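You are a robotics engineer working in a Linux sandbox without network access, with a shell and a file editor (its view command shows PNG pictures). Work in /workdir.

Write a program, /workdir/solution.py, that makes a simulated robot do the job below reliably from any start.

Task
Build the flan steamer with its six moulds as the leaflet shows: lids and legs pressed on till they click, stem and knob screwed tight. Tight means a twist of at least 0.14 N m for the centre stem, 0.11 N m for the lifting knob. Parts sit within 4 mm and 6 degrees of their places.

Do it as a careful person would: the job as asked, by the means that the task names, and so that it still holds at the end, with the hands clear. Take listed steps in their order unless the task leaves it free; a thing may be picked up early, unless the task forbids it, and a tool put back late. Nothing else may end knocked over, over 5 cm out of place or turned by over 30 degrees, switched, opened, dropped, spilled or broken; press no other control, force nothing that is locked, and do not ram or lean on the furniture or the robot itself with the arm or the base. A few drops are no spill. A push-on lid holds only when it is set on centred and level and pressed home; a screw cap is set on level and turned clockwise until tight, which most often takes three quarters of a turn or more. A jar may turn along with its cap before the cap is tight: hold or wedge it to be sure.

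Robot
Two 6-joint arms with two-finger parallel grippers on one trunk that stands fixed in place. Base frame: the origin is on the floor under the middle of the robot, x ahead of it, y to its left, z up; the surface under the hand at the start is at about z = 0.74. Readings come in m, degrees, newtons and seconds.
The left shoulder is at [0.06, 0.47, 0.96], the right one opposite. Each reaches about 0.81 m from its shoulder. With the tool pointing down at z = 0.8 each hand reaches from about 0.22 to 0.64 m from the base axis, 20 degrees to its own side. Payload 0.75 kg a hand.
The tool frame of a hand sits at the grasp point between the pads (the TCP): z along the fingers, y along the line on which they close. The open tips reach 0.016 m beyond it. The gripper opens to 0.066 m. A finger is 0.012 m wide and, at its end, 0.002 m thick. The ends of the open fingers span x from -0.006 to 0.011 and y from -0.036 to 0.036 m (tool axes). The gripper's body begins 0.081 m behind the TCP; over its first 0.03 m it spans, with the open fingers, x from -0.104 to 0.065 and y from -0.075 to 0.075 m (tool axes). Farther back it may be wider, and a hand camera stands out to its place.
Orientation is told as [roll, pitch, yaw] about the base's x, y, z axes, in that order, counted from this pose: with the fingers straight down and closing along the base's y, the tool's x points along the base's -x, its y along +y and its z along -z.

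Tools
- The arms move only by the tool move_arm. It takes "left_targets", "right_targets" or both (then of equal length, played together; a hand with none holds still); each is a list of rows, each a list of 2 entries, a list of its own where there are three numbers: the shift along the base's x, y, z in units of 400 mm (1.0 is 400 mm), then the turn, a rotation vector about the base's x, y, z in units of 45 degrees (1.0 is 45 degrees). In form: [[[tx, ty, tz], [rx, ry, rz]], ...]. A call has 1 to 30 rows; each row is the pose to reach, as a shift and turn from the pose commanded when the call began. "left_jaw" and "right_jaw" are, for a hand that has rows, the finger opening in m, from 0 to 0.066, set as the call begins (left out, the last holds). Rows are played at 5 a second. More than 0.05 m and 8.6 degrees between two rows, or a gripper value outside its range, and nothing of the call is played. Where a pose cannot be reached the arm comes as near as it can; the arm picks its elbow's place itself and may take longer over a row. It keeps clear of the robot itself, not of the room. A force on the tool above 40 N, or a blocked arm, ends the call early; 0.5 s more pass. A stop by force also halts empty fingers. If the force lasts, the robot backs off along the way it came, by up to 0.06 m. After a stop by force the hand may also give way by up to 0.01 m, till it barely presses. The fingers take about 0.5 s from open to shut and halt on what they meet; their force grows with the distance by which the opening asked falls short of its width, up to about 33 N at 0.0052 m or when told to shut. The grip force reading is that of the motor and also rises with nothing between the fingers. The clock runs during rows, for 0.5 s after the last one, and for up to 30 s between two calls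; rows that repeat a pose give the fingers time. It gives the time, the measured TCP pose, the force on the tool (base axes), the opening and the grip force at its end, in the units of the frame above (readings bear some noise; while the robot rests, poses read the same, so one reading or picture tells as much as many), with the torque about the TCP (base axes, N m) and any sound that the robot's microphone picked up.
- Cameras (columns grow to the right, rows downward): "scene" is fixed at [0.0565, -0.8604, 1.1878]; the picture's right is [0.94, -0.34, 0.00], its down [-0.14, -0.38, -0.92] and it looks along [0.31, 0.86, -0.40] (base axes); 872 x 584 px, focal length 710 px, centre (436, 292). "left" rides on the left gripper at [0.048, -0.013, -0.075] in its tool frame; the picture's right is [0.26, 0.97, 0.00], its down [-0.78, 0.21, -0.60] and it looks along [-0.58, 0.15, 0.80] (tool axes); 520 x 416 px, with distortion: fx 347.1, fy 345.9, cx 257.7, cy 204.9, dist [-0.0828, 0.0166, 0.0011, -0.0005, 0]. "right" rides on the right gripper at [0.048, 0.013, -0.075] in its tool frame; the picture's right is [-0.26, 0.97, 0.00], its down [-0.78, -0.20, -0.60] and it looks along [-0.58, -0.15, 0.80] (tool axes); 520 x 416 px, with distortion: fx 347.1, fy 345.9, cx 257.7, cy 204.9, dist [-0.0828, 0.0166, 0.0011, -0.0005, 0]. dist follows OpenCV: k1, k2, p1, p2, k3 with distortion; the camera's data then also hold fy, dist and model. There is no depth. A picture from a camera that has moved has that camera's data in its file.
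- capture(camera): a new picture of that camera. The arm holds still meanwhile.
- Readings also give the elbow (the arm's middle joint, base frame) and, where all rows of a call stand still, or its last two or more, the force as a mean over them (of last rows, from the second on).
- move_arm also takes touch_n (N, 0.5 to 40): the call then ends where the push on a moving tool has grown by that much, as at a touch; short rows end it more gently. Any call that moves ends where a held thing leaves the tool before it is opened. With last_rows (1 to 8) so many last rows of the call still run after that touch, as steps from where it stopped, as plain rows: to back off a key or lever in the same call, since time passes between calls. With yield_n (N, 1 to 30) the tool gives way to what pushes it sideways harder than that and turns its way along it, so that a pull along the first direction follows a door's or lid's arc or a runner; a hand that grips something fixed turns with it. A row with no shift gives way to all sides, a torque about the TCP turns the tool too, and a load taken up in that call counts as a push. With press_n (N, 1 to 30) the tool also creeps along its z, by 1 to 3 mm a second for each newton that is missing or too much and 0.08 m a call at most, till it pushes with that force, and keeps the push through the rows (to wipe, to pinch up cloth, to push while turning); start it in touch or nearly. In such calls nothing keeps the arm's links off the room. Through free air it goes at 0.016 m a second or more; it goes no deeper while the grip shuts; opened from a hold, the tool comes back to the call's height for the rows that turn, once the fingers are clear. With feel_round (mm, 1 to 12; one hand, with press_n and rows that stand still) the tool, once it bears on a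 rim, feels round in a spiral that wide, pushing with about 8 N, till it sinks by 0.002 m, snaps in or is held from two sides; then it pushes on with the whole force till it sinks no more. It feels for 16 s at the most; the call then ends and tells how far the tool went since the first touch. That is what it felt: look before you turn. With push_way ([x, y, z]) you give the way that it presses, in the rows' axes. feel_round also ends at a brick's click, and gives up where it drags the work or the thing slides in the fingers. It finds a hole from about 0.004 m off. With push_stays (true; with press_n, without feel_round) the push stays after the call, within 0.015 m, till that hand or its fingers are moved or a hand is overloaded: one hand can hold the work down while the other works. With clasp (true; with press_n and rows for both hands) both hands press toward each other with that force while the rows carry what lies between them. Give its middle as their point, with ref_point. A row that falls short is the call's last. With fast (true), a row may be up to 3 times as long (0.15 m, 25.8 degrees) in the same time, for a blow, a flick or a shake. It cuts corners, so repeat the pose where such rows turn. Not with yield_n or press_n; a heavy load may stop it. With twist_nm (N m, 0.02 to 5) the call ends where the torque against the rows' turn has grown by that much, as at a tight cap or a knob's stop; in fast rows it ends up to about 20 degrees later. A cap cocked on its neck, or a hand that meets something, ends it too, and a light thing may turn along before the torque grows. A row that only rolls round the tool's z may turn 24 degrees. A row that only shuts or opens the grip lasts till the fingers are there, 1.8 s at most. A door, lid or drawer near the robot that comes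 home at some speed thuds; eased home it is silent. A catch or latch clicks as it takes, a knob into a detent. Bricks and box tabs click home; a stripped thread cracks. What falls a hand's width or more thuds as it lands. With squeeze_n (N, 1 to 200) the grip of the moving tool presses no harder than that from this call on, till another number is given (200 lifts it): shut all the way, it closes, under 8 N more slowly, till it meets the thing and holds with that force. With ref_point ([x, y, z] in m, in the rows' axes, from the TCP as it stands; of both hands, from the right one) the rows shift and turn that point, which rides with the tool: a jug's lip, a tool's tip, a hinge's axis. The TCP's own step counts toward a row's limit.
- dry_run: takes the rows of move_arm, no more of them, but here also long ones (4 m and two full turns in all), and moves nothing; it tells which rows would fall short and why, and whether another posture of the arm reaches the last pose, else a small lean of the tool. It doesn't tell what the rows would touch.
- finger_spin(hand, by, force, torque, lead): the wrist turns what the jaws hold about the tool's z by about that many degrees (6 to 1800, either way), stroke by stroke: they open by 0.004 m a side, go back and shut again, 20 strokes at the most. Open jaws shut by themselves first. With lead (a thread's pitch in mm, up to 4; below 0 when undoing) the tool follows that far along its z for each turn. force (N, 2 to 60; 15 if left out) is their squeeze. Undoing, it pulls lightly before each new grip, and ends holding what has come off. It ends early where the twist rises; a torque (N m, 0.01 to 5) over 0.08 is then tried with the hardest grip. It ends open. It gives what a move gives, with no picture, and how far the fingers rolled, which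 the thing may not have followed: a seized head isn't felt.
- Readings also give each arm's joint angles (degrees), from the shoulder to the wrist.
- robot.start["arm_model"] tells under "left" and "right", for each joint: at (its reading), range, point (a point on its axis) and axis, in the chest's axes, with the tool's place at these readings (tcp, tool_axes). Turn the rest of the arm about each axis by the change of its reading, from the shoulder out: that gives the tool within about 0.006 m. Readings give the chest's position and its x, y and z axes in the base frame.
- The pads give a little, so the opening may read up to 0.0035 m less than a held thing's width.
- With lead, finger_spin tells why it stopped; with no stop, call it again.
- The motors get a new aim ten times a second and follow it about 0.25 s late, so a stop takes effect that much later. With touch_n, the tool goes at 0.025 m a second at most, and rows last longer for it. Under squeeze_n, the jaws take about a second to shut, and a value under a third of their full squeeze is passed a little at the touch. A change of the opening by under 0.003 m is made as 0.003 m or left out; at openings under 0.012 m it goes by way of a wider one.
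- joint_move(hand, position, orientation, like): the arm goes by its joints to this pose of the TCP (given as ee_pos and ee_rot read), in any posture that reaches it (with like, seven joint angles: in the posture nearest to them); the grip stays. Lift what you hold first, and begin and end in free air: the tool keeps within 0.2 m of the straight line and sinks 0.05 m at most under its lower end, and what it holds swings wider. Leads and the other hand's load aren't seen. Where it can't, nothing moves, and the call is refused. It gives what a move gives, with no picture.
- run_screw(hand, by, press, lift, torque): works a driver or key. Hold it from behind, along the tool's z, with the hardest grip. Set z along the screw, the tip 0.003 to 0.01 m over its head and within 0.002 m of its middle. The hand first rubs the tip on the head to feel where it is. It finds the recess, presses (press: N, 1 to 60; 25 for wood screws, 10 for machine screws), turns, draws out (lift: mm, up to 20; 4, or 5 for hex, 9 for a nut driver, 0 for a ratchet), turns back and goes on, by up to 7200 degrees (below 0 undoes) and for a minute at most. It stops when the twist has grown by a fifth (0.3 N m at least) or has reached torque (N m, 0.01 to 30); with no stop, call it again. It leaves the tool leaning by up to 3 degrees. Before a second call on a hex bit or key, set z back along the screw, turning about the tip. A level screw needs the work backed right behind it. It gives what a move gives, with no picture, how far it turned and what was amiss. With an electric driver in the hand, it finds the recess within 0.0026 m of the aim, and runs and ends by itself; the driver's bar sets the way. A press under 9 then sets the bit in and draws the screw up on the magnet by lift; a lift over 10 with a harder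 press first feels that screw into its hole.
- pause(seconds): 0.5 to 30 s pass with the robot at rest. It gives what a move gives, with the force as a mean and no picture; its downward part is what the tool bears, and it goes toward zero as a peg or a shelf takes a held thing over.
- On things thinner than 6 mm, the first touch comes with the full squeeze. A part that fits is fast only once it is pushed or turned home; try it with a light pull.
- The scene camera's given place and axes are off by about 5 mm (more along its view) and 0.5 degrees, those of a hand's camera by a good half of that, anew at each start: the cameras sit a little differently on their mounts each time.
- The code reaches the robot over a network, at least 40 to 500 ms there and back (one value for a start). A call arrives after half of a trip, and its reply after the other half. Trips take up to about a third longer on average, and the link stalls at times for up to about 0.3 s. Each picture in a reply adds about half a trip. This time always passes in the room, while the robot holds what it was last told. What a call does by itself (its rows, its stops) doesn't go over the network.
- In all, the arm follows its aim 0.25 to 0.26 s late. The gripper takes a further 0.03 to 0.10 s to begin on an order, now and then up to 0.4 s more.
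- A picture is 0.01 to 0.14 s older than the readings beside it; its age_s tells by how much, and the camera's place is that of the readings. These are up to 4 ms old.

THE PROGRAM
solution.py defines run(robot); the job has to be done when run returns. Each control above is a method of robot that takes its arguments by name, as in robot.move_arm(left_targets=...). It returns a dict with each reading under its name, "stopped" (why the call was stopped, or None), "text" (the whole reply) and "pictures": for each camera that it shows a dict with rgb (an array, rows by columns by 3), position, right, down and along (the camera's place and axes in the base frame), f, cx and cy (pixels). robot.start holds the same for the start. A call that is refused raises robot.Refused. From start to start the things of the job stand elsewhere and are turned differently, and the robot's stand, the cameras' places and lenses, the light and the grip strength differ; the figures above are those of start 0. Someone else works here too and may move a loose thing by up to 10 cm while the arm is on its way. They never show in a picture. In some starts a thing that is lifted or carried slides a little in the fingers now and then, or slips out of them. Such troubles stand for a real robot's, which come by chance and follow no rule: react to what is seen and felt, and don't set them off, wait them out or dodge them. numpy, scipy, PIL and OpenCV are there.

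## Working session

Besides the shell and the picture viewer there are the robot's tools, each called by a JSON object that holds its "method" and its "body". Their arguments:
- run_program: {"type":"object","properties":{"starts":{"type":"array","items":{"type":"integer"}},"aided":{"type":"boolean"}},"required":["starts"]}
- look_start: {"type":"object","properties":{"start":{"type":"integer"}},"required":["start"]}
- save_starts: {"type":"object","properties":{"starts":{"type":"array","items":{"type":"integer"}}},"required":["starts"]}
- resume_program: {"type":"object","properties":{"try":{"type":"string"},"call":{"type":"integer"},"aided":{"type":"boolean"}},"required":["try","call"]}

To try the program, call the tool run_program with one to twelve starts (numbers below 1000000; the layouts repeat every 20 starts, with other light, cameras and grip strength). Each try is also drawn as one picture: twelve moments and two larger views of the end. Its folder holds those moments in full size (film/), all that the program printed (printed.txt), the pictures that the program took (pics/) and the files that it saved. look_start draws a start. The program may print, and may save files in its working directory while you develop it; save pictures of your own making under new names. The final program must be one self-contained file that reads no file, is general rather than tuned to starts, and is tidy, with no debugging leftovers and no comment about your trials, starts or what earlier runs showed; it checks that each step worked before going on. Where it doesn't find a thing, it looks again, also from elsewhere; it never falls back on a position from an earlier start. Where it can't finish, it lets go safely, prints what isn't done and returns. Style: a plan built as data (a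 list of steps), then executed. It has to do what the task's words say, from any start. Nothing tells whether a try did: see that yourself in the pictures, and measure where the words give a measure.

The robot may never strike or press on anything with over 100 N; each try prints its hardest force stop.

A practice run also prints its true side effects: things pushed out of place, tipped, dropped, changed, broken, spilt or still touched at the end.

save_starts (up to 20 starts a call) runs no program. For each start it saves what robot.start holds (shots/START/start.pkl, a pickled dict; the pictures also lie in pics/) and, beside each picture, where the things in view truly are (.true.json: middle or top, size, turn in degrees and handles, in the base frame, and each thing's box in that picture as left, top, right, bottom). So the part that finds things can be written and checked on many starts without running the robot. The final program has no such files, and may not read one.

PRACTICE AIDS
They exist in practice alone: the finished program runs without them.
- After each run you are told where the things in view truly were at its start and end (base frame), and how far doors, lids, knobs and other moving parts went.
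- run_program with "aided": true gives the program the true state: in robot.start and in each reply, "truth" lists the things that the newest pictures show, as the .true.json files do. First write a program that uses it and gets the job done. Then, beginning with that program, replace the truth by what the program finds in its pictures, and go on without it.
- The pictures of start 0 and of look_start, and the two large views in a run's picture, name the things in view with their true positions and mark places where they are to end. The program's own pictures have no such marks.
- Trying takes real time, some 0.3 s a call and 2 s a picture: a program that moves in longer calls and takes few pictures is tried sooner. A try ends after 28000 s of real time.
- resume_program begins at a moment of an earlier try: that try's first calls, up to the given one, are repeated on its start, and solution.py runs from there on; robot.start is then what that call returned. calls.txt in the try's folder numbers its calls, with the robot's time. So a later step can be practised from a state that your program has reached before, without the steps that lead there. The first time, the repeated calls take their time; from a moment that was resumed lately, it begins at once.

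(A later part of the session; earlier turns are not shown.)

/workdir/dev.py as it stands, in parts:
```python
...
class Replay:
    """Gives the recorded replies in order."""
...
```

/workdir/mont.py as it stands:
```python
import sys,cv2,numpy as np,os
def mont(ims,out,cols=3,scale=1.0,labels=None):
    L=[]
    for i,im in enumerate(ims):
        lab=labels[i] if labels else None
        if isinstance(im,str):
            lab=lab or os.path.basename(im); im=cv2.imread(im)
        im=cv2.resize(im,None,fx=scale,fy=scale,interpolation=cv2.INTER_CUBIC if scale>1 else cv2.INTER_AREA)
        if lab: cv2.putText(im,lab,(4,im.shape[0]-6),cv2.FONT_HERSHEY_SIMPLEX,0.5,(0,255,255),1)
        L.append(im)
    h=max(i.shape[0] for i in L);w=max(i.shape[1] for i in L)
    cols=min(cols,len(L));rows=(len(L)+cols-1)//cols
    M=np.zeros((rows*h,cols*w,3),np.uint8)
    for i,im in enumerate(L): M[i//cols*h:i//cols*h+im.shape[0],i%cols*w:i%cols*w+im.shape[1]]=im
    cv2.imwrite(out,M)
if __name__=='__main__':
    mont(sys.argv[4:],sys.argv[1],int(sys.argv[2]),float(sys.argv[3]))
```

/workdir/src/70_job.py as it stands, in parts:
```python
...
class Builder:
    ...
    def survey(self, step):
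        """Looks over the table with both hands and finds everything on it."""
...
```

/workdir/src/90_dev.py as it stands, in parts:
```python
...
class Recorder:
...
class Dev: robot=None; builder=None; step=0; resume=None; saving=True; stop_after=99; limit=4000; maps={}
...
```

```bash
cd /workdir; cat src/60_planning.py src/90_dev.py; cat build.sh ed.py dev.py
```

```text
# ---------------------------------------------------------------- grips and ways

class Hold(NamedTuple):
    """How a kind of part is held and put in its place. Lengths are in mm."""
    height: float  # middle of the pads' contact on the part's axis
    depth: float  # how far the fingertips reach past it
    lowest: float  # the fingertips stay above this height of the part
    width: float  # opening when it is held
    opening: float  # opening to take it and to let it go
    entries: tuple = (0,)  # heights over its place at which it must find its way in
    rest: float = 0  # height over its place at which it lies before it is pressed or screwed
    grip_turns: int = 24  # turns in which it can be taken
    place_turns: int = 24  # turns in which it fits its place
    easy_lean: float = 15  # lean of the hand, in degrees, that does it little harm
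    weight: float = 0.1  # as the joints feel it, in kg


HOLDS = {
    "base": Hold(21, 5.5, 15.5, 5, 22, place_turns=3, easy_lean=25, weight=0.6),
    "mould": Hold(38, 12, 10, 51, 66, (6.5,), easy_lean=30, weight=0.14),
    "lid": Hold(16.5, 4.5, 12, 16, 34, (6,), 1.5),
    "leg": Hold(60, 10, 40, 12.5, 28, (9,), 1.3),
    "pin": Hold(73, 3.5, 69, 4.5, 28),
    "shelf": Hold(16, 8, 7.5, 21.6, 36, (9,), place_turns=3, weight=0.6),
    "stem": Hold(124, 12, 100, 22.8, 40, (90.5, 12.5), 3.4, easy_lean=10, weight=0.16),
    "knob": Hold(19, 7, 9, 38.5, 54, (11,), 5.5, grip_turns=8),
}
TURNS = np.arange(24) * 15 * DEG
LEANS = DEG * np.array(sorted({sign * a for a in (0, 4, 8, 12, 16, 20, 25, 30, 36, 42, 48, 54, 60) for sign in (1, -1)},
                              key=abs))
STAND_EDGE = (0.165, 0.845)  # x and z of the upper front edge of the robot's own stand
HOVER = 0.045
LEAST_BEND = 33 * DEG


def grip_pose(hold, turn, lean, off_axis=PAD_MIDDLE):
    """The tool's pose in the frame of the part that it holds."""
    axes = tool_axes(turn, lean)
    height = max(hold.height, hold.lowest + hold.depth * np.cos(lean) + 6 * abs(np.sin(lean)))
    return frame(height * MM * UP - axes @ (off_axis, 0, TIP - hold.depth * MM), axes)


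def hand_points(opening):
    """Points on the fingers, the gripper's body and the camera, in the tool frame."""
    points = [(48 + x, y, -62) for x in (-12, 12) for y in (-25, -10, 10, 25)]
    for z in (17, 11, 4, -4, -14, -24, -35, -47, -60, -72):
        back, front, thick = (np.interp(-z, (-17, 16, 35, 60), sizes)
                              for sizes in ((-2.5, -13, -20, -22), (10, 16, 23, 26), (3, 15, 32, 42)))
        points += [(x, side * (opening / MM / 2 + y), z) for x in np.linspace(back, front, 3)
                   for y in np.linspace(0, thick, 3) for side in (1, -1)]
    points += [(x, y, z) for i, x in enumerate(np.linspace(-104, 65, 12)) for j, y in enumerate(np.linspace(-75, 75, 11))
               for z in ((-81, -111, -160) if i in (0, 11) or j in (0, 10) else (-81,))]
    return MM * np.array(points)


def part_points(part):
    """Points on a held part, in the tool frame."""
    ring = np.array([rot_z(a)[:, 0] for a in TURNS[::3]])
    discs = part.shape.discs
    return apply(part.relative(), (discs[:, None, :3] + discs[:, None, 3:] * ring).reshape(-1, 3))


def column_gap(points, columns, most):
    """The least distance from the points to the columns, up to most."""
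    reach = columns[:, 3:] + most
    columns = columns[(columns[:, :3] + reach > points.min(0)).all(1) & (columns[:, :2] - reach < points.max(0)[:2]).all(1)]
    points = points[points[:, 2] < columns[:, 2].max(initial=0) + most]
    beside = np.hypot(points[:, :1] - columns[:, 0], points[:, 1:2] - columns[:, 1]) - columns[:, 3]
    above = points[:, 2:] - columns[:, 2]
    return np.where((beside > 0) & (above > 0), np.hypot(beside, above), np.maximum(beside, above)).min(initial=most)


class Planner:
    """Judges poses and ways of one arm, as the room is now, leaving one part out of account."""

    def __init__(self, room, arm, without=None):
        self.arm = arm
        self.leaflet, self.leaflet_half = inverse(room.leaflet[0]), room.leaflet[1] + 0.01
        rims = MAP[::3, ::3][np.abs(room.in_tray[::3, ::3]) < 3.5 * MM]
        self.columns = np.vstack([room.columns(without), np.c_[rims[:, :2], np.tile((0.752, 0.004), (len(rims), 1))],
                                  (*arm.shoulder[:2], 1.0, 0.08)])

    def clearance(self, pose, points, most=0.03):
        _, _, joints = forward(self.arm.shoulder, joints_for(self.arm.shoulder, pose))
        forearm = np.linspace(joints[2], joints[3], 8)[3:] - 0.045 * UP
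        points = np.vstack([apply(pose, points), forearm])
        ahead, aside, up = apply(self.leaflet, points).T
        to_leaflet = np.max([0.42 * up - 0.91 * ahead, np.abs(aside) - self.leaflet_half, up - 0.28], 0).min()
        to_stand = (points[:, ::2] - STAND_EDGE).max(1).min()
        return min(column_gap(points, self.columns, most), to_leaflet, to_stand, points[:, 2].min() - TRAY_Z + 5 * MM)

    def strain(self, pose):
        """How awkward a pose is for the arm; infinite if it cannot work there."""
        q = self.arm.tool.reading_for(pose) / DEG
        if not (LEAST_BEND / DEG < q[2] < 155 and abs(q[3]) < 75 and 10 < q[4] < 118 and abs(q[5]) < 160):
            return np.inf
        return 0.15 * (q[5] / 90) ** 2 + 0.3 * (q[3] / 45) ** 2 + (max(0, 45 - q[2]) / 14) ** 2

    def cost(self, pose, points, rise):
        """Strain at the pose and above it, plus a cost for coming near to things."""
        strain = max(self.strain(pose), self.strain(shifted(pose, rise * UP)))
        gap = self.clearance(pose, points, 0.014) if strain < np.inf else 0
        return strain + 3 * (1 - gap / 0.014) ** 2 if gap > 3 * MM else np.inf

    def place_costs(self, kind, place, grip):
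        """The cost of putting a part on its place in each of TURNS."""
        hold = HOLDS[kind]
        points, rise = hand_points(hold.opening * MM), (hold.entries[0] + 12) * MM
        return np.array([self.cost(place @ frame(rotation=rot_z(turn)) @ grip, points, rise) for turn in TURNS])

    def best_grip(self, part, place):
        """The cost of the best grip that takes the part to its place, and that grip."""
        hold, pose = HOLDS[part.kind], part.pose()
        points, best = hand_points(hold.opening * MM), (np.inf, None)
        for lean in LEANS:
            least = (lean / DEG / hold.easy_lean) ** 2 * (1 if lean > 0 else 1.5)
            if least > best[0]:
                continue
            there = self.place_costs(part.kind, place, grip_pose(hold, 0, lean))
            there = least + np.tile(there.reshape(hold.place_turns, -1).min(0), hold.place_turns)
            for k in range(0, 24, 24 // hold.grip_turns):
                grip = grip_pose(hold, TURNS[k], lean)
                if there[k] < best[0]:
                    best = min(best, (there[k] + self.cost(pose @ grip, points, HOVER), grip), key=lambda entry: entry[0])
        return best

    def best_turn(self, part, place):
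        """The turn on its place that suits the held part best, or None."""
        every = 24 // HOLDS[part.kind].place_turns
        costs = self.place_costs(part.kind, place, inverse(part.relative()))[::every]
        return frame(rotation=rot_z(TURNS[::every][costs.argmin()])) if costs.min() < np.inf else None

    def within_reach(self, pose):
        """The pose with the fingers swung outward as far as the arm needs to get there."""
        axis = -rot_z(bearing(pose[:3, 3] - self.arm.shoulder))[:, 1]
        for lean in np.arange(0, 60, 2) * DEG:
            leaned = frame(pose[:3, 3], rot_exp(axis * lean) @ pose[:3, :3])
            if self.arm.tool.reading_for(leaned)[2] > LEAST_BEND - 2 * DEG:
                return leaned
        raise Trouble("a place is out of reach")

    def route(self, goal, opening):
        """Poses up from here, across as low as is safe, and down to the goal."""
        arm, here = self.arm, self.arm.pose()
        points = np.vstack([hand_points(opening)] + ([part_points(arm.load)] if arm.load else []))
        for level in np.arange(0.80, 1.03, 0.0125):
            ends = [self.within_reach(shifted(pose, max(0, level - apply(pose, points)[:, 2].min()) * UP))
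                    for pose in (here, goal)]
            a, b = (joints_for(arm.shoulder, end) for end in ends)
            rows = 2 + int(max(np.abs(b - a).max() / (7 * DEG), norm((ends[1] - ends[0])[:3, 3]) / 0.03))
            across = [forward(arm.shoulder, q)[0] for q in np.linspace(a, b, rows)]
            if all(self.clearance(pose, points) > 0.018 for pose in across):
                return line(here, ends[0], 0.03) + across + line(ends[1], goal, 0.025)
        raise Trouble("there is no free way")

    def viewpoints(self, point, distance):
        """Free poses from which the hand's camera sees a point, from different sides, best first."""
        arm, points, found = self.arm, hand_points(OPEN), []
        camera = arm.camera.local
        for turn, lean in itertools.product(TURNS, (-15 * DEG, 0, 20 * DEG)):
            axes = tool_axes(turn, lean)
            pose = frame(point - axes @ (camera[:3, 3] + distance * camera[:3, 2]), axes)
            if self.strain(pose) < np.inf and pose[2, 3] > 0.83 and self.clearance(pose, points) > 0.02:
                found.append((self.strain(pose) + lean, turn, pose))
        chosen = []
        for _, turn, pose in sorted(found, key=lambda entry: entry[0]):
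            if all(abs(wrap(turn - other)) > 55 * DEG for other, _ in chosen):
                chosen.append((turn, pose))
        return [pose for _, pose in chosen]
# ---------------------------------------------------------------- DEV ONLY
import pickle, time, traceback, os, functools
np.set_printoptions(precision=1,suppress=True,linewidth=190)
class Recorder:
    def __init__(s, robot):
        s.robot=robot; s.start=robot.start; s.Refused=robot.Refused; s.log=[]; s.n=0; s.t=0; s.truth=None; s.first=0
    def __getattr__(s, name):
        def call(**kw):
            r=getattr(s.robot,name)(**kw); s.n+=1; s.t=r.get('t',s.t)
            q=dict(r); q['pictures']={c:{**p,'rgb':cv2.imencode('.webp',np.asarray(p['rgb']),[cv2.IMWRITE_WEBP_QUALITY,90])[1]} for c,p in r.get('pictures',{}).items()}
            s.log.append((name,dict(kw),q))
            extra=[l for l in r['text'].split('\n') if not l.startswith(('t:','left_','right_','chest','taken')) and "joints allow" not in l and not l.startswith("stops so far")]
            if extra or r['stopped']: print('  #%d'%s.n,name,'STOP' if r['stopped'] else '',r['stopped'] or '',' | '.join(extra)[:200])
            return r
        return call
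    def save(s):
        pickle.dump(({**s.start,'pictures':{}},s.log,s.first),open('rec.pkl','wb'))
def draw(view,parts,others=None,k=1,crop=None,flip=True):
    im=cv2.resize(np.ascontiguousarray(view.rgb[...,::-1]),None,fx=k,fy=k,interpolation=cv2.INTER_CUBIC);U=[]
    for c in cv2.findContours((view.clear<.5).astype(np.uint8),cv2.RETR_LIST,cv2.CHAIN_APPROX_SIMPLE)[0]: cv2.polylines(im,[(c*k).astype(np.int32)],True,(0,0,160))
    for p in parts:
        o=outline(view,p,parts if others is None else others,3.0)
        if len(o[0])==0: continue
        uv=(view.project(apply(p.pose(),o[0]))+.5)*k-.5;U.append(uv)
        for u in uv.round().astype(int):
            if 0<=u[0]<im.shape[1] and 0<=u[1]<im.shape[0]: im[u[1]:u[1]+1+(k>2),u[0]:u[0]+1+(k>2)]=(0,255,0)
    if crop and U:
        U=np.vstack(U);c=(U.min(0)+U.max(0))/2
        im=cv2.getRectSubPix(im,crop,(float(round(c[0])),float(round(c[1]))))
    return im[::-1,::-1].copy() if flip else im
class Dev: robot=None; builder=None; step=0; resume=None; saving=True; stop_after=99; limit=4000; maps={}
def _ids():
    d={id(v):('g',k) for k,v in globals().items() if isinstance(v,type) and v.__module__==Arm.__module__}
    d.update({id(v):('s',k) for k,v in SHAPES.items()}); d[id(Dev.robot)]=('r',0)
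    r=Dev.builder.room
    if r.in_tray is not None: d[id(r.in_tray)]=('m',0); d[id(r.in_table)]=('m',1)
    return d
def save_state():
    if not Dev.saving: return
    ids=_ids()
    class P(pickle.Pickler):
        def persistent_id(s,o): return ids.get(id(o))
    r=Dev.builder.room
    if r.in_tray is not None and not os.path.exists('maps.pkl'): pickle.dump((r.in_tray,r.in_table),open('maps.pkl','wb'))
    with open('state%d.pkl'%Dev.robot.n,'wb') as f: P(f).dump((Dev.builder,Dev.step,Dev.robot.n))
def load_state(path,robot):
    maps=pickle.load(open(os.path.dirname(path)+'/maps.pkl','rb'))
    class U(pickle.Unpickler):
        def persistent_load(s,i): return {'g':lambda:globals()[i[1]],'s':lambda:SHAPES[i[1]],'r':lambda:robot,'m':lambda:maps[i[1]]}[i[0]]()
    Dev.builder,Dev.step,robot.n=U(open(path,'rb')).load(); robot.first=robot.n
    return Dev.builder
def say(*a): print('%4d %4.0fs'%(Dev.robot.n,Dev.robot.t),*a,flush=True)
def hook(cls,name,before=None,after=None):
    f=getattr(cls,name)
    @functools.wraps(f)
    def g(*a,**k):
        if before and Dev.robot: before(*a,**k)
        r=f(*a,**k)
        if after and Dev.robot: after(r,*a,**k)
        return r
    setattr(cls,name,g)
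def mm(p): return (np.asarray(p)/MM).round(1)
def grip_text(part,grip):
    a=(part.pose()@grip)[:3,:3];yaw=bearing(a[:,1])-np.pi/2
    return 'yaw %.0f lean %.0f'%(wrap(yaw)/DEG,np.arcsin(a[:,2]@rot_z(yaw)[:,0])/DEG)
def _step(b,step):
    Dev.step=[i for i,s in enumerate(PLAN) if s is step][0]; say('=====',step.action,step.kind,'cpu %.0f'%time.process_time())
    if Dev.step>Dev.stop_after: raise Trouble('dev stop')
    if Dev.step: save_state()
def _look(v,arm):
    v.n=Dev.robot.n
    if Dev.robot.t>Dev.limit: raise KeyboardInterrupt
def _sight(r,b,view,parts,sig,*a,**k):
    say('   sight',parts[0].kind,len(parts),'s%.1f'%(sig[0]/MM),None if r is None else '%.2f'%r,mm(parts[0].relative()[:3,3]))
    if Dev.saving: cv2.imwrite('v%04d.jpg'%view.n,draw(view,[p for p in b.room.parts if p in parts or p is b.arm.load or p.rides_on(b.room.base)],b.room.parts))
def _parts(r,b,*a):
    for k in COUNTS: print('   ',k,*[(p.place()[:2]/MM).round().astype(int) for p in b.room.parts if p.kind==k])
    print('    lost',[p.kind for p in b.room.lost],'leaflet',mm(b.room.leaflet[0][:2,3]),'%.0f %.2f'%(bearing(b.room.leaflet[0][:,0])/DEG,b.room.leaflet[1]))
hook(Builder,'__init__',after=lambda r,b,*a:setattr(Dev,'builder',b))
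hook(Builder,'carry_out',_step)
hook(Arm,'look',after=_look)
hook(Builder,'sight',after=_sight)
hook(Builder,'survey',after=_parts)
hook(Builder,'fetch',lambda b,*a:save_state())
hook(Builder,'search',lambda b,kind,spots:say('SEARCH',kind,mm(spots[0]) if len(spots) else None))
hook(Builder,'take',lambda b,part,grip:say('take',part.kind,b.arm.hand,mm(part.place()),grip_text(part,grip)))
hook(Builder,'close_on',after=lambda r,b,h:say('  closed %.1f'%(b.arm.width/MM)))
hook(Builder,'insert',lambda b,slot:say(' insert',mm(slot.place()),grip_text(b.arm.load,inverse(b.arm.load.relative()))),
     lambda r,b,slot:say('  in',mm(b.arm.load.place()-r.place()),'tilt %.1f'%(tilt(b.arm.load.pose())/DEG),'push %.1f'%b.arm.push))
hook(Builder,'set_down',lambda b,spot:say(' set_down',mm(spot[:3,3])))
hook(Arm,'settle',after=lambda r,a,pose,point,*k:say('  settled',mm(apply(a.pose(),point)-apply(pose,point)),'q',(a.tool.q/DEG).round().astype(int)))
hook(Arm,'bear_down',after=lambda r,a,force,*k:force and say('   bear %d push %.1f z %.1f'%(force,a.push,a.pose()[2,3]/MM)))
hook(Arm,'roll',after=lambda r,a,by,*k,**kw:say('   roll %.0f q6 %.0f twist %.2f push %.0f z %.1f'%(by/DEG,a.tool.q[5]/DEG,a.twist,a.push,a.pose()[2,3]/MM)))
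hook(Builder,'check_seated',after=lambda r,b,part,local:say('  seated',mm((inverse(local)@part.relative())[:3,3])))
final_run=run
def run(robot):
    Dev.robot=robot=Recorder(robot)
    with open('log.txt','w') as f, contextlib.redirect_stdout(f):
        try:
            if Dev.resume:
                b=load_state(Dev.resume,robot)
                try:
                    for step in PLAN[Dev.step:]: b.carry_out(step)
                    print('The steamer is built.')
                finally: b.stand_back()
            else: final_run(robot)
        except BaseException: traceback.print_exc(file=f)
        say('END cpu %.0f'%time.process_time())
    L=[l[:90] for l in open('log.txt').read().splitlines() if not l.startswith(' ') and not l[:1].isdigit()]
    print('\n'.join(L if len(L)<8 else L[:4]+['...%d'%len(L)]+L[-3:]))
    if Dev.saving: robot.save()
#!/bin/bash
# build.sh [experiment file]: dev build; without argument the final build
cd /workdir
if [ -z "$1" ]; then cat $(ls src/*.py | grep -v 90_dev) > solution.py; else cat src/*.py "$@" > solution.py; fi
python -m py_compile solution.py && wc -l solution.py
def sub(f,a,b,n=1):
    s=open(f).read();assert s.count(a)>=1,(f,a);assert n==0 or s.count(a)==n,(f,a,s.count(a));open(f,'w').write(s.replace(a,b))
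G,S,V,F,A,R,P,J,D=['/workdir/src/'+n+'.py' for n in '10_geom 20_shapes 30_vision 35_finding 40_arm 50_room 60_planning 70_job 90_dev'.split()]
import glob,pickle,sys,time,json,os
for f in sorted(glob.glob('/workdir/src/*.py')): exec(compile(open(f).read(),f,'exec'))
from mont import mont
def load(run):
    d=pickle.load(open(run+'/rec.pkl','rb'));start,log=d[:2];first=d[2] if len(d)>2 else 0
    for i,(n,kw,r) in enumerate(log):
        for c,p in r['pictures'].items():
            f='%s/pics/%03d_%s.png'%(run,first+i+1,c)
            p['rgb']=cv2.imread(f)[...,::-1].copy() if os.path.exists(f) else cv2.imdecode(p['rgb'],1)
    return start,[None]*first+log
def truth(s):
    T={};K={'steamer base':'base','pudding mould':'mould','mould lid':'lid','steamer shelf':'shelf','shelf leg':'leg'}
    for f in glob.glob('/workdir/shots/%d/pics/*.true.json'%(s%20)):
        for t in json.load(open(f))['things']: T[tuple(t['centre'])]=(K.get(t['name'],t['name']),np.array(t['centre']),t['yaw'])
    T=list(T.values());l=max([t[1] for t in T if t[0]=='leg'],key=lambda p:p[0])
    return T+[('leg',l+(-.07,0,0),0),('stem',l+(-.12,-.045,0),0),('knob',l+(-.141,.017,0),0)]
class Replay:
    """Gives the recorded replies in order."""
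    class Refused(Exception): pass
    def __init__(s,run,n=0): s.start,s.log=load(run);s.i=n
    def __getattr__(s,name):
        def call(**kw):
            if s.i>=len(s.log) or s.log[s.i][0]!=name: raise KeyboardInterrupt('replay parts at %d'%s.i)
            s.i+=1;return s.log[s.i-1][2]
        return call
def state(run,n):
    Dev.saving=False;Dev.robot=Recorder(Replay(run,n));return load_state('%s/state%d.pkl'%(run,n),Dev.robot)
```

```bash
cd /workdir; cat src/70_job.py
```

```text
# ---------------------------------------------------------------- the work

# Poses of the left hand, mirrored for the right, that look over the table from above everything on it:
# x, y, z, yaw and lean.
SURVEY = [(0.30, 0.15, 0.98, 30, 0), (0.42, 0.22, 0.97, 75, 0), (0.40, 0.10, 0.96, 0, 0), (0.36, 0.12, 0.98, -70, 0),
          (0.28, 0.25, 1.0, 0, -10), (0.47, 0.36, 1.0, 0, 0), (0.46, 0.32, 1.0, -125, 0), (0.28, 0.45, 1.0, 0, -10)]
REST = SURVEY[-1]
SEEN = 0.55  # share of a part's outline that must lie on edges of the picture
NUDGES = MM * np.array([(0, 0, 0), (0, 0, 0), (1.8, 0, 0), (-1.8, 0, 0), (0, 1.5, 0), (0, -1.5, 0)])
WRIST_FRICTION = 0.06


def hand_pose(arm, x, y, z, yaw, lean):
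    return frame((x, -SIDE[arm.hand] * y, z), tool_axes(SIDE[arm.hand] * yaw * DEG, lean * DEG))


class Slot:
    """A place for a part, on another part or on the table."""

    def __init__(self, carrier, local):
        self.carrier, self.local = carrier, local

    def pose(self):
        return self.carrier.pose() @ self.local if self.carrier else self.local

    def place(self):
        return self.pose()[:3, 3]


class Builder:
    def __init__(self, robot):
        self.belief = Belief()
        self.arms = [Arm(robot, self.belief, hand) for hand in ("right", "left")]
        self.room = Room(self.belief)
        self.in_work = self.slot = None

    # -------- moving about

    def nearer_arm(self, point):
        return min(self.arms, key=lambda arm: arm.distance(point))

    def use(self, arm):
        """Lets this arm work, with the other one out of the way."""
        if arm is not self.arm:
            self.travel(hand_pose(self.arm, *REST))
            self.arm = arm

    def travel(self, goal, opening=None):
        """Takes the hand to a pose, and sets its opening where that is safe."""
        arm = self.arm
        if opening is not None and opening < arm.width - 3 * MM:
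            arm.set_jaw(opening, 1)
        arm.follow(Planner(self.room, arm, arm.load).route(goal, arm.width), rest=2)
        if opening is not None and opening > arm.width + 3 * MM:
            arm.set_jaw(opening, 1)

    def rise(self, by):
        arm = self.arm
        arm.go(Planner(self.room, arm).within_reach(shifted(arm.pose(), by * UP)), 0.01, free=False)

    # -------- seeing

    def sight(self, view, parts, sigmas, about=None, need=SEEN, tries=16):
        """Fits parts to a view, allowing that the first, which carries the others, has moved by sigmas.
        Gives the share of their outline that matched, or None if they are not in view."""
        known = self.belief.snapshot()
        parts[0].loosen(sigmas, about)
        share = fit(view, parts, self.room.parts, need, tries)
        if share is None or share < need:
            self.belief.restore(known)
        return share

    def sight_steamer(self, view, without=None):
        """Follows the steamer, which slides on the table when it is touched."""
        parts = [part for part in self.room.steamer() if part is not without]
        for across, turn, tries in ((2, 1.5, 16), (7, 7, 80), (20, 25, 300)):
            share = self.sight(view, parts, spread(across, 0.3, 0.05, turn), tries=tries)
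            if share is None or share >= SEEN:
                return share is not None
        return False

    def sight_load(self, view):
        """Follows the held part, which may have slid between the pads."""
        part, pads = self.arm.load, self.arm.pose() @ frame((PAD_MIDDLE, 0, 8 * MM))
        known = self.belief.snapshot()
        firm = self.sight(view, [part], spread(0.1, 0.1, 0.1, 0.05), need=0.5) or 0
        if firm < 0.56:
            fitted = self.belief.snapshot()
            self.belief.restore(known)
            need = max(0.5, firm + 0.12)
            if (self.sight(view, [part], (3 * MM, 0.3 * MM, 4 * MM, 0.3 * DEG, 6 * DEG, 0), pads, need, 120) or 0) < need:
                self.belief.restore(fitted)

    def sight_loose(self, view, target):
        """Checks that a part and its neighbours are where they were."""
        for part in sorted(self.room.parts, key=lambda part: norm(part.place() - target.place())):
            tops = apply(part.pose(), part.shape.discs[:, :3])
            rim = (tops[:, None] + part.shape.discs[:, None, 3:] * np.vstack([np.eye(3)[:2], -np.eye(3)[:2]])).reshape(-1, 3)
            neighbour = (not part.rides_on(self.room.base) and norm(part.place() - target.place()) < 0.16
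                         and view.shows(rim).mean() > 0.8)
            if part is target or neighbour:
                share = self.sight(view, [part], doubt(part.kind, 3, 0.3, 0.05, 4), need=0.5, tries=24)
                if (share or 0) < 0.5 if part is target else share is not None and share < 0.33:
                    self.room.forget(part)
                    raise Trouble(f"a {part.kind} is not where it was")

    def locate(self, kind, views, area=EVERYWHERE, across=3.0):
        turned_down = self.room.locate(kind, views, area, across)
        for arm in self.arms:
            arm.tool.read(arm.reading)
        return turned_down

    def search(self, kind, spots):
        """Looks closely at one spot after the other, from several sides, till a lost part of the kind is found."""
        missing = len(self.room.lost)
        for spot in spots:
            spot = np.array([*spot[:2], TRAY_Z + 0.015])
            self.use(self.nearer_arm(spot))
            views = []
            for pose in Planner(self.room, self.arm).viewpoints(spot, 0.26)[:3]:
                self.travel(pose, OPEN)
                views.append(self.arm.look())
                self.locate(kind, views, around(spot, 0.15))
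                if len(self.room.lost) < missing:
                    return

    def table_spots(self, first):
        """Spots that together cover the table, nearest to a point first."""
        table = MAP[self.room.in_table > 0]
        low, high = table.min(0), table.max(0)
        return sorted((np.array([x, y, TRAY_Z]) for x in np.linspace(low[0] + 0.07, high[0], 3)
                       for y in np.linspace(low[1], high[1], 6)), key=lambda spot: norm(spot - first))

    def survey(self, step):
        """Looks over the table with both hands and finds everything on it."""
        views = []
        for arm in self.arms:
            arm.take_aim()
            for higher in (0.0, 0.03, -0.03):
                arm.go(shifted(hand_pose(arm, *REST), higher * UP), 0.04, rest=2)
                if arm.find_camera():
                    break
        for arm in self.arms:
            for place in SURVEY:
                arm.go(hand_pose(arm, *place), 0.04, rest=2)
                views.append(arm.look())
        room = self.room
        room.read_table(views)
        for view in views:
            self.locate("base", [view], (room.in_tray < -0.02) & (room.in_table > -0.04), 20)
        if room.base in room.lost:
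            raise Trouble("the base was not found")
        for view in views:
            fit(view.recalled(), [room.base], tries=60)
        room.read_table(views)
        hints = {kind: self.locate(kind, views) for kind in COUNTS}
        for part in list(room.lost):
            self.search(part.kind, hints[part.kind])

    # -------- handling a part

    def close_on(self, hold):
        self.arm.set_jaw(0)
        if abs(self.arm.width - hold.width * MM) > 3.5 * MM:
            raise Trouble("the fingers did not close on the part")

    def take(self, part, grip):
        arm, hold = self.arm, HOLDS[part.kind]
        self.in_work = part
        self.travel(shifted(part.pose() @ grip, HOVER * UP), hold.opening * MM)
        self.sight_loose(arm.look(), part)
        arm.go(part.pose() @ grip, 0.012, rest=2)
        if (self.sight(arm.look(), [part], doubt(part.kind, 0.7, 0.2, 0.05, 1), need=0.45) or 0) < 0.3:
            raise Trouble(f"a {part.kind} is not between the fingers")
        arm.settle(part.pose() @ grip, np.zeros(3), 1.0 * MM)
        self.close_on(hold)
        held = inverse(arm.pose()) @ part.pose()
        held[1, 3] -= apply(held, hold.height * MM * UP)[1]
        part.put(arm.tool, held, doubt(part.kind, 0.6, 0.5, 0.4, 1))
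        arm.load = part
        self.slide_nearer(part)
        self.rise(0.025)

    def slide_nearer(self, part):
        """Slides a gripped part toward the arm, as far as there is room, while it is too heavy to lift out there."""
        arm, room, radius = self.arm, self.room, part.shape.radius
        free = (room.gaps(part) > radius + 5 * MM) & (np.abs(room.in_tray) > radius + 0.01) & (room.in_table > 0.03)
        level = shifted(arm.pose(), -8 * MM * UP)
        while arm.burden(arm.tool.q, part)[1] > HEAVY and (allowed := free & around(part.place(), 0.025)).any():
            step = (room.best_spot(allowed, arm.distance(MAP))[:3, 3] - part.place()) * (1, 1, 0)
            if arm.distance(part.place() + step) > arm.distance(part.place()) - 6 * MM:
                break
            level = shifted(level, step)
            arm.go(level, 2.5 * MM, free=False)

    def let_go(self, carrier, local, sigmas):
        arm, part = self.arm, self.arm.load
        arm.bear_down(0)
        arm.load = None
        arm.set_jaw(HOLDS[part.kind].opening * MM)
        part.put(carrier, local, sigmas)

    def set_down(self, spot):
        """Puts the held part on a free spot."""
        arm, part = self.arm, self.arm.load
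        turn = Planner(self.room, arm, part).best_turn(part, spot)
        if turn is None:
            raise Trouble(f"the {part.kind} cannot be set down as it is held")
        self.travel(shifted(spot @ turn @ inverse(part.relative()), 0.025 * UP))
        self.sight_load(arm.look())
        arm.go(shifted(spot @ turn @ inverse(part.relative()), -3 * MM * UP), 0.005, rest=2, free=False)
        self.let_go(None, frame((*part.place()[:2], spot[2, 3]), (spot @ turn)[:3, :3]), doubt(part.kind, 1, 0.3, 0.1, 1))
        self.rise(0.035)
        self.sight_loose(arm.look(), part)

    def handy_spot(self, part):
        """A free spot for a part, well within the working arm's reach."""
        room, radius = self.room, part.shape.radius
        gaps = room.gaps(part)
        allowed = ((room.in_table > radius) & (np.abs(room.in_tray) > radius + 0.015) & (gaps > radius + 0.025)
                   & ~around(room.base.place(), 0.13 + radius))
        return room.best_spot(allowed, np.abs(self.arm.distance(MAP) - 0.42) + 0.2 * norm(MAP - part.place())
                              - 2 * np.minimum(gaps - radius, 0.06))

    def next_part(self, kind):
        """The part to take next: from the side that has more of them, the one nearest to its arm."""
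        if not self.room.loose(kind):
            self.search(kind, self.table_spots(self.room.last_seen.get(kind, self.room.base.place())))
        parts = self.room.loose(kind)
        if not parts:
            raise Trouble(f"no {kind} was found")
        arms = [self.nearer_arm(part.place()) for part in parts]
        return min(zip(parts, arms), key=lambda pair: (pair[0] is not self.in_work, -arms.count(pair[1]),
                                                       pair[1].distance(pair[0].place())))

    def fetch(self, kind, slots):
        """Takes up a part of the kind with a grip that suits one of the slots, which it gives."""
        while True:
            part, arm = self.next_part(kind)
            shared = any(self.nearer_arm(other.place()) is not arm for other in self.room.loose(kind))
            slots = sorted(slots, key=lambda slot: arm.distance(slot.place()), reverse=not shared)
            planner = Planner(self.room, arm, part)
            self.use(arm)
            for slot in slots:
                cost, grip = planner.best_grip(part, slot.pose())
                if cost < np.inf:
                    self.take(part, grip)
                    return slot
            spot = self.handy_spot(part)
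            cost, grip = planner.best_grip(part, spot)
            if cost == np.inf or norm(spot[:3, 3] - part.place()) < 0.03:
                raise Trouble(f"there is no way to take the {kind} to its place")
            self.take(part, grip)
            self.set_down(spot)

    def insert(self, slot):
        """Brings the held part into its place, by sight, and feels that it went in. Gives the slot as it lies there."""
        arm, part = self.arm, self.arm.load
        hold = HOLDS[part.kind]
        turn = Planner(self.room, arm, part).best_turn(part, slot.pose())
        if turn is None:
            raise Trouble(f"the {part.kind} cannot be put in as it is held")
        slot = Slot(slot.carrier, slot.local @ turn)

        def goal(height, nudge=np.zeros(3)):
            pose = shifted(slot.pose(), height * MM * UP) @ inverse(part.relative())
            return shifted(pose, rot_z(bearing(pose[:3, 0])) @ nudge)

        def look():
            view = arm.look()
            self.sight_load(view)
            return self.sight_steamer(view)

        self.travel(goal(hold.entries[0] + 22))
        seen = look()
        for entry in hold.entries:
            depth = max(entry - 6, hold.rest - 1.5)
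            for nudge in NUDGES:
                arm.go(goal(entry + 4), 0.008, free=False)
                if not look() and not seen:
                    raise Trouble("the steamer is not where it was")
                arm.settle(goal(entry + 3, nudge), part.relative()[:3, 3], 0.7 * MM, entry == hold.entries[0])
                arm.go(goal(depth, nudge), 0.003, rest=2, free=False)
                if (part.place() - slot.place())[2] / MM < (entry + max(depth, hold.rest)) / 2:
                    break
            else:
                raise Trouble(f"the {part.kind} does not go in")
        if depth > hold.rest:
            arm.go(goal(hold.rest - 1.5), 0.003, rest=2, free=False)
        return slot

    def press(self, most):
        """Pushes down harder and harder till there is a click."""
        arm, top = self.arm, self.arm.pose()[2, 3]
        for force in range(6, 48, 3):
            if arm.clicks or arm.push > most or arm.pose()[2, 3] < top - 6 * MM or not arm.bear_down(force, 2):
                break
        arm.bear_down(0, 4)

    def press_pin(self, leg):
        """Pushes a leg with the fingertips on its shoulder, as it would slide through a grip on its side."""
        arm, hold = self.arm, HOLDS["pin"]
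        axes = inverse(leg.pose())[:3, :3] @ arm.pose()[:3, :3]
        turn = bearing(axes[:, 1]) - np.pi / 2
        grip = grip_pose(hold, turn, np.arcsin(axes[:, 2] @ rot_z(turn)[:, 0]))
        arm.go(leg.pose() @ grip, 0.008)
        self.sight_steamer(arm.look())
        arm.settle(leg.pose() @ grip, np.zeros(3), 0.8 * MM)
        self.close_on(hold)
        self.press(37)
        arm.set_jaw(hold.opening * MM)

    def check_seated(self, part, local):
        """Looks whether a part that was let go sits in its place."""
        view = self.arm.look()
        self.sight_steamer(view, part)
        for sigmas in (np.zeros(6), doubt(part.kind, 4, 4, 6, 4)):
            if (self.sight(view, [part], sigmas, need=0.5, tries=60) or 0) >= 0.5:
                off = inverse(local) @ part.relative()
                if norm(off[:2, 3]) < 2.5 * MM and abs(off[2, 3]) < 2.5 * MM and tilt(off) < 4 * DEG:
                    return
                break
        part.put(None, part.pose(), doubt(part.kind, 2, 1, 1, 2))
        raise Trouble(f"the {part.kind} does not sit in its place")

    # -------- the kinds of step

    def set_up(self, step):
        """Stands the base where both arms can work on it."""
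        room = self.room
        right, left = (arm.distance(MAP) for arm in self.arms)
        allowed = ((room.in_table > 0.05) & (room.in_tray < -0.087) & (room.gaps(room.base) > 0.09)
                   & (MAP[..., 0] > STAND_EDGE[0] + 0.135))
        spot = room.best_spot(allowed, np.maximum(right + 0.03, left) + 3 * np.maximum(np.minimum(left, right) - 0.55, 0))
        if not self.arm.load:
            self.fetch("base", [Slot(None, spot)])
        self.set_down(spot)

    def open_slots(self, step):
        steamer = self.room.steamer()
        slots = [Slot(carrier, frame(np.multiply(place, MM))) for carrier in steamer if carrier.kind == step.carrier
                 for place in step.places]
        return [slot for slot in slots
                if not any(part.kind == step.kind and norm(part.place() - slot.place()) < 0.012 for part in steamer)]

    def put_on(self, step):
        """Fills the step's places; a part that is to click is pressed home."""
        while slots := self.open_slots(step):
            if not self.arm.load:
                self.slot = self.fetch(step.kind, slots)
            arm, part = self.arm, self.arm.load
            arm.clicks = 0
            slot = self.insert(self.slot)
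            if step.click:
                self.press(18 if part.kind == "leg" else 37)
                if not arm.clicks and part.kind != "leg":
                    raise Trouble(f"the {part.kind} did not click")
            local = slot.local if arm.clicks else shifted(slot.local, HOLDS[part.kind].rest * MM * UP)
            self.let_go(slot.carrier, local, doubt(part.kind, 0.6, 0.7, 0.4, 1))
            if step.click and not arm.clicks:
                self.press_pin(part)
                part.put(slot.carrier, slot.local, doubt(part.kind, 0.6, 0.7, 0.4, 1))
            self.rise(0.035)
            if not arm.clicks:
                self.check_seated(part, local)
            if step.click and not arm.clicks:
                part.put(None, part.pose(), doubt(part.kind, 1, 1, 0.5, 1))
                raise Trouble(f"the {part.kind} did not click")

    def creep(self, need):
        """Turns on in small steps; tells whether the twist rose well over what is needed."""
        arm, twists_felt = self.arm, [0, 0]
        arm.bear_down(9)
        while arm.tool.q[5] < 167 * DEG and len(twists_felt) < 32 and max(twists_felt) < 2 * need:
            arm.roll(3 * DEG, 3 * DEG, 2)
            twists_felt.append(arm.twist - WRIST_FRICTION)
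        return max(twists_felt) >= 2 * need or len(twists_felt) >= 32 and sorted(twists_felt)[-2] > 1.4 * need

    def tighten(self, step):
        """Screws a part down, stroke by stroke, bearing on it so that the steamer does not turn along."""
        part, hold = next(part for part in self.room.steamer() if part.kind == step.kind), HOLDS[step.kind]

        def upright(arm):
            """The grip from straight above that leaves the wrist the longest stroke."""
            stand = frame(part.place(), rot_z(bearing(part.pose()[:, 0])))
            poses = [stand @ grip_pose(hold, turn, 0, 0) for turn in TURNS[::3]]
            return min(poses, key=lambda pose: abs(arm.tool.reading_for(pose)[5] + 140 * DEG))

        self.use(max(self.arms, key=lambda arm: min(arm.tool.reading_for(upright(arm))[2], 40 * DEG)))
        arm = self.arm
        self.travel(Planner(self.room, arm).within_reach(shifted(upright(arm), 0.04 * UP)), hold.opening * MM)
        for stroke in range(12):
            view = arm.look()
            self.sight_steamer(view, part)
            self.sight(view, [part], doubt(part.kind, 0.4, 0.7, 0.3, 6), need=0.5)
            arm.roll(arm.tool.reading_for(upright(arm))[5] - arm.tool.q[5] + 1e-6, 20 * DEG)
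            arm.settle(upright(arm), np.zeros(3), 0.7 * MM)
            self.close_on(hold)
            arm.bear_down(9)
            start = arm.tool.q[5]
            tight = not arm.roll(160 * DEG - start, 11 * DEG, twist_nm=0.1) and self.creep(step.twist)
            part.local = part.local @ frame(rotation=rot_z(start - arm.tool.q[5]))
            part.put(part.parent, part.relative(), doubt(part.kind, 0.4, 0.8, 0.3, 3))
            arm.bear_down(0)
            arm.set_jaw(hold.opening * MM)
            if tight:
                self.rise(0.04)
                return
        raise Trouble(f"the {part.kind} does not get tight")

    # -------- when something goes wrong

    def recover(self):
        """Frees the hand and finds what has just been lost."""
        arm = self.arm
        if arm.has_dropped():
            self.room.forget(arm.load)
            arm.load = None
        if not arm.load:
            arm.set_jaw(arm.width + 0.016)
        self.rise(0.03)
        for part in list(self.room.lost):
            if part.kind in self.room.last_seen and not arm.load:
                self.search(part.kind, [self.room.last_seen[part.kind]])

    def carry_out(self, step):
        for attempts_left in reversed(range(8)):
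            try:
                return getattr(self, step.action)(step)
            except Trouble as trouble:
                print(f"{step.action} {step.kind}: {trouble}")
                if not attempts_left:
                    raise
            with contextlib.suppress(Trouble):
                self.recover()

    def stand_back(self):
        """Sets down whatever is held and takes the hand clear."""
        with contextlib.suppress(Trouble):
            if self.arm.load:
                self.set_down(self.handy_spot(self.arm.load))
        with contextlib.suppress(Trouble):
            self.travel(hand_pose(self.arm, *REST))


# ---------------------------------------------------------------- the job, as the leaflet shows it

class Step(NamedTuple):
    action: str  # the method of Builder that does it
    kind: str
    carrier: str = None  # the kind of part that it goes on
    places: list = ()  # its places on each such part, in mm
    click: bool = False
    twist: float = 0.0  # in N m


PLAN = [
    Step("survey", "parts"),
    Step("set_up", "base"),
    Step("put_on", "mould", "base", [seat + 13.6 * UP for seat in SEATS]),
    Step("put_on", "lid", "mould", [36 * UP], click=True),
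    Step("put_on", "leg", "base", [peg + 13 * UP for peg in PEGS], click=True),
    Step("put_on", "shelf", "base", [81 * UP]),
    Step("put_on", "stem", "base", [14.4 * UP]),
    Step("tighten", "stem", twist=0.14),
    Step("put_on", "mould", "shelf", [seat + 3.6 * UP for seat in SEATS]),
    Step("put_on", "lid", "mould", [36 * UP], click=True),
    Step("put_on", "knob", "stem", [147 * UP]),
    Step("tighten", "knob", twist=0.11),
]


def run(robot):
    builder = Builder(robot)
    for number, step in enumerate(PLAN):
        try:
            builder.carry_out(step)
        except (Trouble, robot.Refused) as trouble:
            print(f"Stopped: {trouble}. Not done:", ", ".join(f"{s.action} {s.kind}" for s in PLAN[number:]))
            break
    else:
        print("The steamer is built.")
    builder.stand_back()
```

```bash
cd /workdir; ls runs/027_start9 runs/027_start9/pics | head -60; cat runs/027_start9/log.txt; tail -5 runs/027_start9/calls.txt; cat runs/027_start9/printed.txt; free -m; head -20 runs/027_start8/log.txt | cut -c1-200
```

```text
runs/027_start9:
calls.txt
film
film.png
log.txt
pics
printed.txt
solution.py

runs/027_start9/pics:
000_left.json
000_left.png
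000_right.json
000_right.png
000_scene.json
000_scene.png
003_right.json
003_right.png
007_left.json
007_left.png
009_right.json
009_right.png
012_right.json
012_right.png
014_right.json
014_right.png
017_right.json
017_right.png
019_right.json
019_right.png
022_right.json
022_right.png
024_right.json
024_right.png
027_right.json
027_right.png
029_left.json
029_left.png
032_left.json
032_left.png
034_left.json
034_left.png
037_left.json
037_left.png
039_left.json
039_left.png
042_left.json
042_left.png
044_left.json
044_left.png
047_left.json
047_left.png
   0    0s ===== survey parts cpu 0
34 54.1 s capture
35 58.8 s move_arm
36 58.9 s capture
37 63.5 s move_arm
38 63.6 s capture
               total        used        free      shared  buff/cache   available
Mem:            3984         281        3785          13          82        3703
Swap:              0           0           0
   0    0s ===== survey parts cpu 0
    base [ 545 -153]
    shelf [520  93]
    lid [ 378 -113] [ 378 -205] [376 435] [ 374 -382] [376 251] [416 353]
    mould [514 356] [452 225] [607 247] [664 333] [600 424] [432 517]
    stem [ 480 -316]
    knob [ 423 -279]
    leg [ 600 -272] [ 530 -272] [ 566 -315]
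    lost [] leaflet [732.   2.] 14 0.21
  38   63s ===== set_up base cpu 163
  38   63s take base right [ 544.5 -153.4  739. ] yaw 45 lean 4
  41   99s    sight base 1 s3.0 0.57 [ 546.4 -153.5  738.7]
  43  103s    sight base 1 s0.7 0.18 [ 546.4 -153.5  738.7]
set_up base: a base is not between the fingers
  45  108s take base right [ 546.4 -153.5  738.7] yaw 45 lean 4
  48  110s    sight base 1 s3.0 0.29 [ 546.4 -153.5  738.7]
set_up base: a base is not where it was
  50  115s SEARCH base [ 546.4 -153.5  738.7]
  55  129s take base right [ 560.7 -151.8  743.7] yaw 46 lean 8
  58  151s    sight base 1 s3.0 0.68 [ 562.4 -150.6  742.8]
```

```bash
cd /workdir; for s in 0 2 3 4 6 12 14 16 17 18; do echo "== $s"; grep -E "=====|END" runs/027_start$s/log.txt | awk '{printf "%s/%s/%s ", $1,$2,$NF}'; echo; grep -vE "^ *[0-9]+ +[0-9]+s|^    " runs/027_start$s/log.txt | grep -v "heard: snap$" | cut -c1-150 | sort | uniq -c | sort -rn | grep -v "twist" | head -8; done
```

```text
== 0
0/0s/0 38/71s/80 59/142s/86 120/249s/97 193/373s/103 275/506s/109 299/549s/119 330/603s/125 389/735s/132 456/857s/146 539/1001s/158 575/1060s/163 644/1227s/170 
      1 The steamer is built.
      1   #636 move_arm STOP stopped in row 28 (right hand): the torque grew by the amount asked; the commanded pose is now the measured one stopped in row 28
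      1   #379 move_arm STOP stopped in row 20 (right hand): the torque grew by the amount asked; the commanded pose is now the measured one stopped in row 20
== 2
0/0s/0 38/65s/83 58/137s/90 121/244s/100 204/378s/108 326/550s/119 351/592s/131 374/635s/137 424/748s/146 486/856s/158 562/980s/166 585/1020s/170 656/1188s/178 
      1 The steamer is built.
      1   #645 move_arm STOP stopped in row 28 (right hand): the torque grew by the amount asked; the commanded pose is now the measured one stopped in row 28
      1   #414 move_arm STOP stopped in row 21 (right hand): the torque grew by the amount asked; the commanded pose is now the measured one stopped in row 21
== 3
0/0s/0 38/66s/80 54/126s/86 105/217s/98 168/323s/104 241/434s/110 268/480s/122 294/525s/128 345/631s/136 407/743s/155 480/858s/162 506/901s/167 565/1040s/174 
      1 The steamer is built.
      1   #555 move_arm STOP stopped in row 29 (right hand): the torque grew by the amount asked; the commanded pose is now the measured one stopped in row 29
      1   #335 move_arm STOP stopped in row 20 (right hand): the torque grew by the amount asked; the commanded pose is now the measured one stopped in row 20
== 4
0/0s/0 42/68s/93 65/146s/102 137/255s/113 215/374s/119 321/524s/128 346/567s/139 376/613s/144 426/720s/152 505/852s/167 583/973s/175 641/1053s/185 718/1212s/192 
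      1 put_on mould: a mould is not where it was
      1 put_on knob: the knob does not go in
      1 The steamer is built.
      1   #708 move_arm STOP stopped in row 28 (right hand): the torque grew by the amount asked; the commanded pose is now the measured one stopped in row 28
      1   #417 move_arm STOP stopped in row 21 (right hand): the torque grew by the amount asked; the commanded pose is now the measured one stopped in row 21
== 6
0/0s/0 38/76s/81 62/165s/88 122/280s/98 202/424s/105 282/570s/111 308/622s/122 341/688s/132 400/820s/140 471/961s/153 543/1104s/161 579/1165s/166 667/1358s/173 
      1 The steamer is built.
      1   #657 move_arm STOP stopped in row 29 (right hand): the torque grew by the amount asked; the commanded pose is now the measured one stopped in row 29
      1   #389 move_arm STOP stopped in row 20 (right hand): the torque grew by the amount asked; the commanded pose is now the measured one stopped in row 20
== 12
0/0s/0 38/69s/79 52/127s/86 113/237s/97 198/375s/104 311/540s/111 332/580s/123 356/623s/129 412/745s/137 482/866s/151 544/975s/159 573/1025s/163 643/1190s/171 
      1 The steamer is built.
      1   #633 move_arm STOP stopped in row 27 (right hand): the torque grew by the amount asked; the commanded pose is now the measured one stopped in row 27
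      1   #401 move_arm STOP stopped in row 18 (right hand): the torque grew by the amount asked; the commanded pose is now the measured one stopped in row 18
== 14
0/0s/0 38/63s/98 60/142s/108 128/248s/119 278/449s/133 436/668s/153 453/700s/164 479/744s/170 531/854s/178 597/967s/193 689/1100s/201 710/1134s/205 796/1311s/213 
      2 put_on lid: the lid did not click
      1 The steamer is built.
      1   #787 move_arm STOP stopped in row 29 (right hand): the torque grew by the amount asked; the commanded pose is now the measured one stopped in row 29
      1   #522 move_arm STOP stopped in row 21 (right hand): the torque grew by the amount asked; the commanded pose is now the measured one stopped in row 21
      1   #222 move_arm STOP stopped in row 2 (right hand): the force on the tool passed its limit at 40 N (the readings are from after the stop); the command
      1   #200 move_arm STOP stopped in row 2 (right hand): the force on the tool passed its limit at 40 N (the readings are from after the stop); the command
== 16
0/0s/0 38/64s/80 58/142s/89 127/249s/100 218/386s/107 319/530s/114 347/576s/124 388/644s/136 450/771s/144 520/899s/170 583/1010s/179 610/1054s/183 690/1230s/190 
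      1 The steamer is built.
      1   #680 move_arm STOP stopped in row 29 (right hand): the torque grew by the amount asked; the commanded pose is now the measured one stopped in row 29
      1   #440 move_arm STOP stopped in row 19 (right hand): the torque grew by the amount asked; the commanded pose is now the measured one stopped in row 19
== 17
0/0s/0 38/64s/92 56/132s/98 130/245s/109 242/408s/125 322/542s/130 349/592s/142 379/639s/147 445/762s/155 509/874s/168 658/1097s/191 716/1173s/199 790/1340s/206 
      1 put_on lid: the lid does not go in
      1 put_on lid: the lid did not click
      1 put_on lid: a lid is not where it was
      1 The steamer is built.
      1   #778 move_arm STOP stopped in row 29 (left hand): the torque grew by the amount asked; the commanded pose is now the measured one stopped in row 29 
      1   #594 move_arm STOP stopped in row 2 (left hand): the force on the tool passed its limit at 40 N (the readings are from after the stop); the commande
      1   #430 move_arm STOP stopped in row 18 (right hand): the torque grew by the amount asked; the commanded pose is now the measured one stopped in row 18
== 18
0/0s/0 38/69s/90 57/144s/97 119/247s/107 194/368s/114 286/514s/120 316/576s/133 346/625s/137 395/740s/144 456/850s/156 528/982s/165 551/1026s/166 
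      8 put_on knob: the knob cannot be put in as it is held
      1 Stopped: the knob cannot be put in as it is held. Not done: put_on knob, tighten knob
      1   #385 move_arm STOP stopped in row 20 (left hand): the torque grew by the amount asked; the commanded pose is now the measured one stopped in row 20 
```

```bash
cd /workdir; cat > s1.py <<'E'
# offline survey on a recorded run: s1.py run
from dev import *
import resource,cProfile,pstats
run=sys.argv[1]
Dev.saving=False;Dev.robot=Recorder(Replay(run,0))
print('rss0',resource.getrusage(0).ru_maxrss//1024)
b=Builder(Dev.robot)
pr=cProfile.Profile();pr.enable()
try: b.survey(None)
except KeyboardInterrupt as e: print(e)
pr.disable()
print('rss',resource.getrusage(0).ru_maxrss//1024,'cpu',time.process_time())
pstats.Stats(pr).sort_stats('cumtime').print_stats(22)
E
python s1.py runs/027_start0 2>&1 | cut -c1-150 | grep -v "^$" | head -50; dmesg 2>/dev/null | tail -5; ls runs/027_start0/pics | head; head -12 runs/027_start0/calls.txt
```

```text
rss0 182
Traceback (most recent call last):
  File "/workdir/s1.py", line 9, in <module>
    try: b.survey(None)
         ~~~~~~~~^^^^^^
  File "/workdir/src/90_dev.py", line 58, in g
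    r=f(*a,**k)
  File "/workdir/src/70_job.py", line 151, in survey
    room.read_table(views)
    ~~~~~~~~~~~~~~~^^^^^^^
  File "/workdir/src/50_room.py", line 47, in read_table
    raise Trouble("the two trays were not found")
dev.Trouble: the two trays were not found
000_left.json
000_left.png
000_right.json
000_right.png
000_scene.json
000_scene.png
003_right.json
003_right.png
007_left.json
007_left.png
1 0.9 s joint_move
2 3.8 s move_arm
3 4.0 s capture
4 5.5 s joint_move
5 8.7 s move_arm
6 9.0 s capture
7 12.5 s move_arm
8 12.7 s capture
9 15.2 s move_arm
10 15.4 s capture
11 19.0 s move_arm
12 19.2 s capture
```

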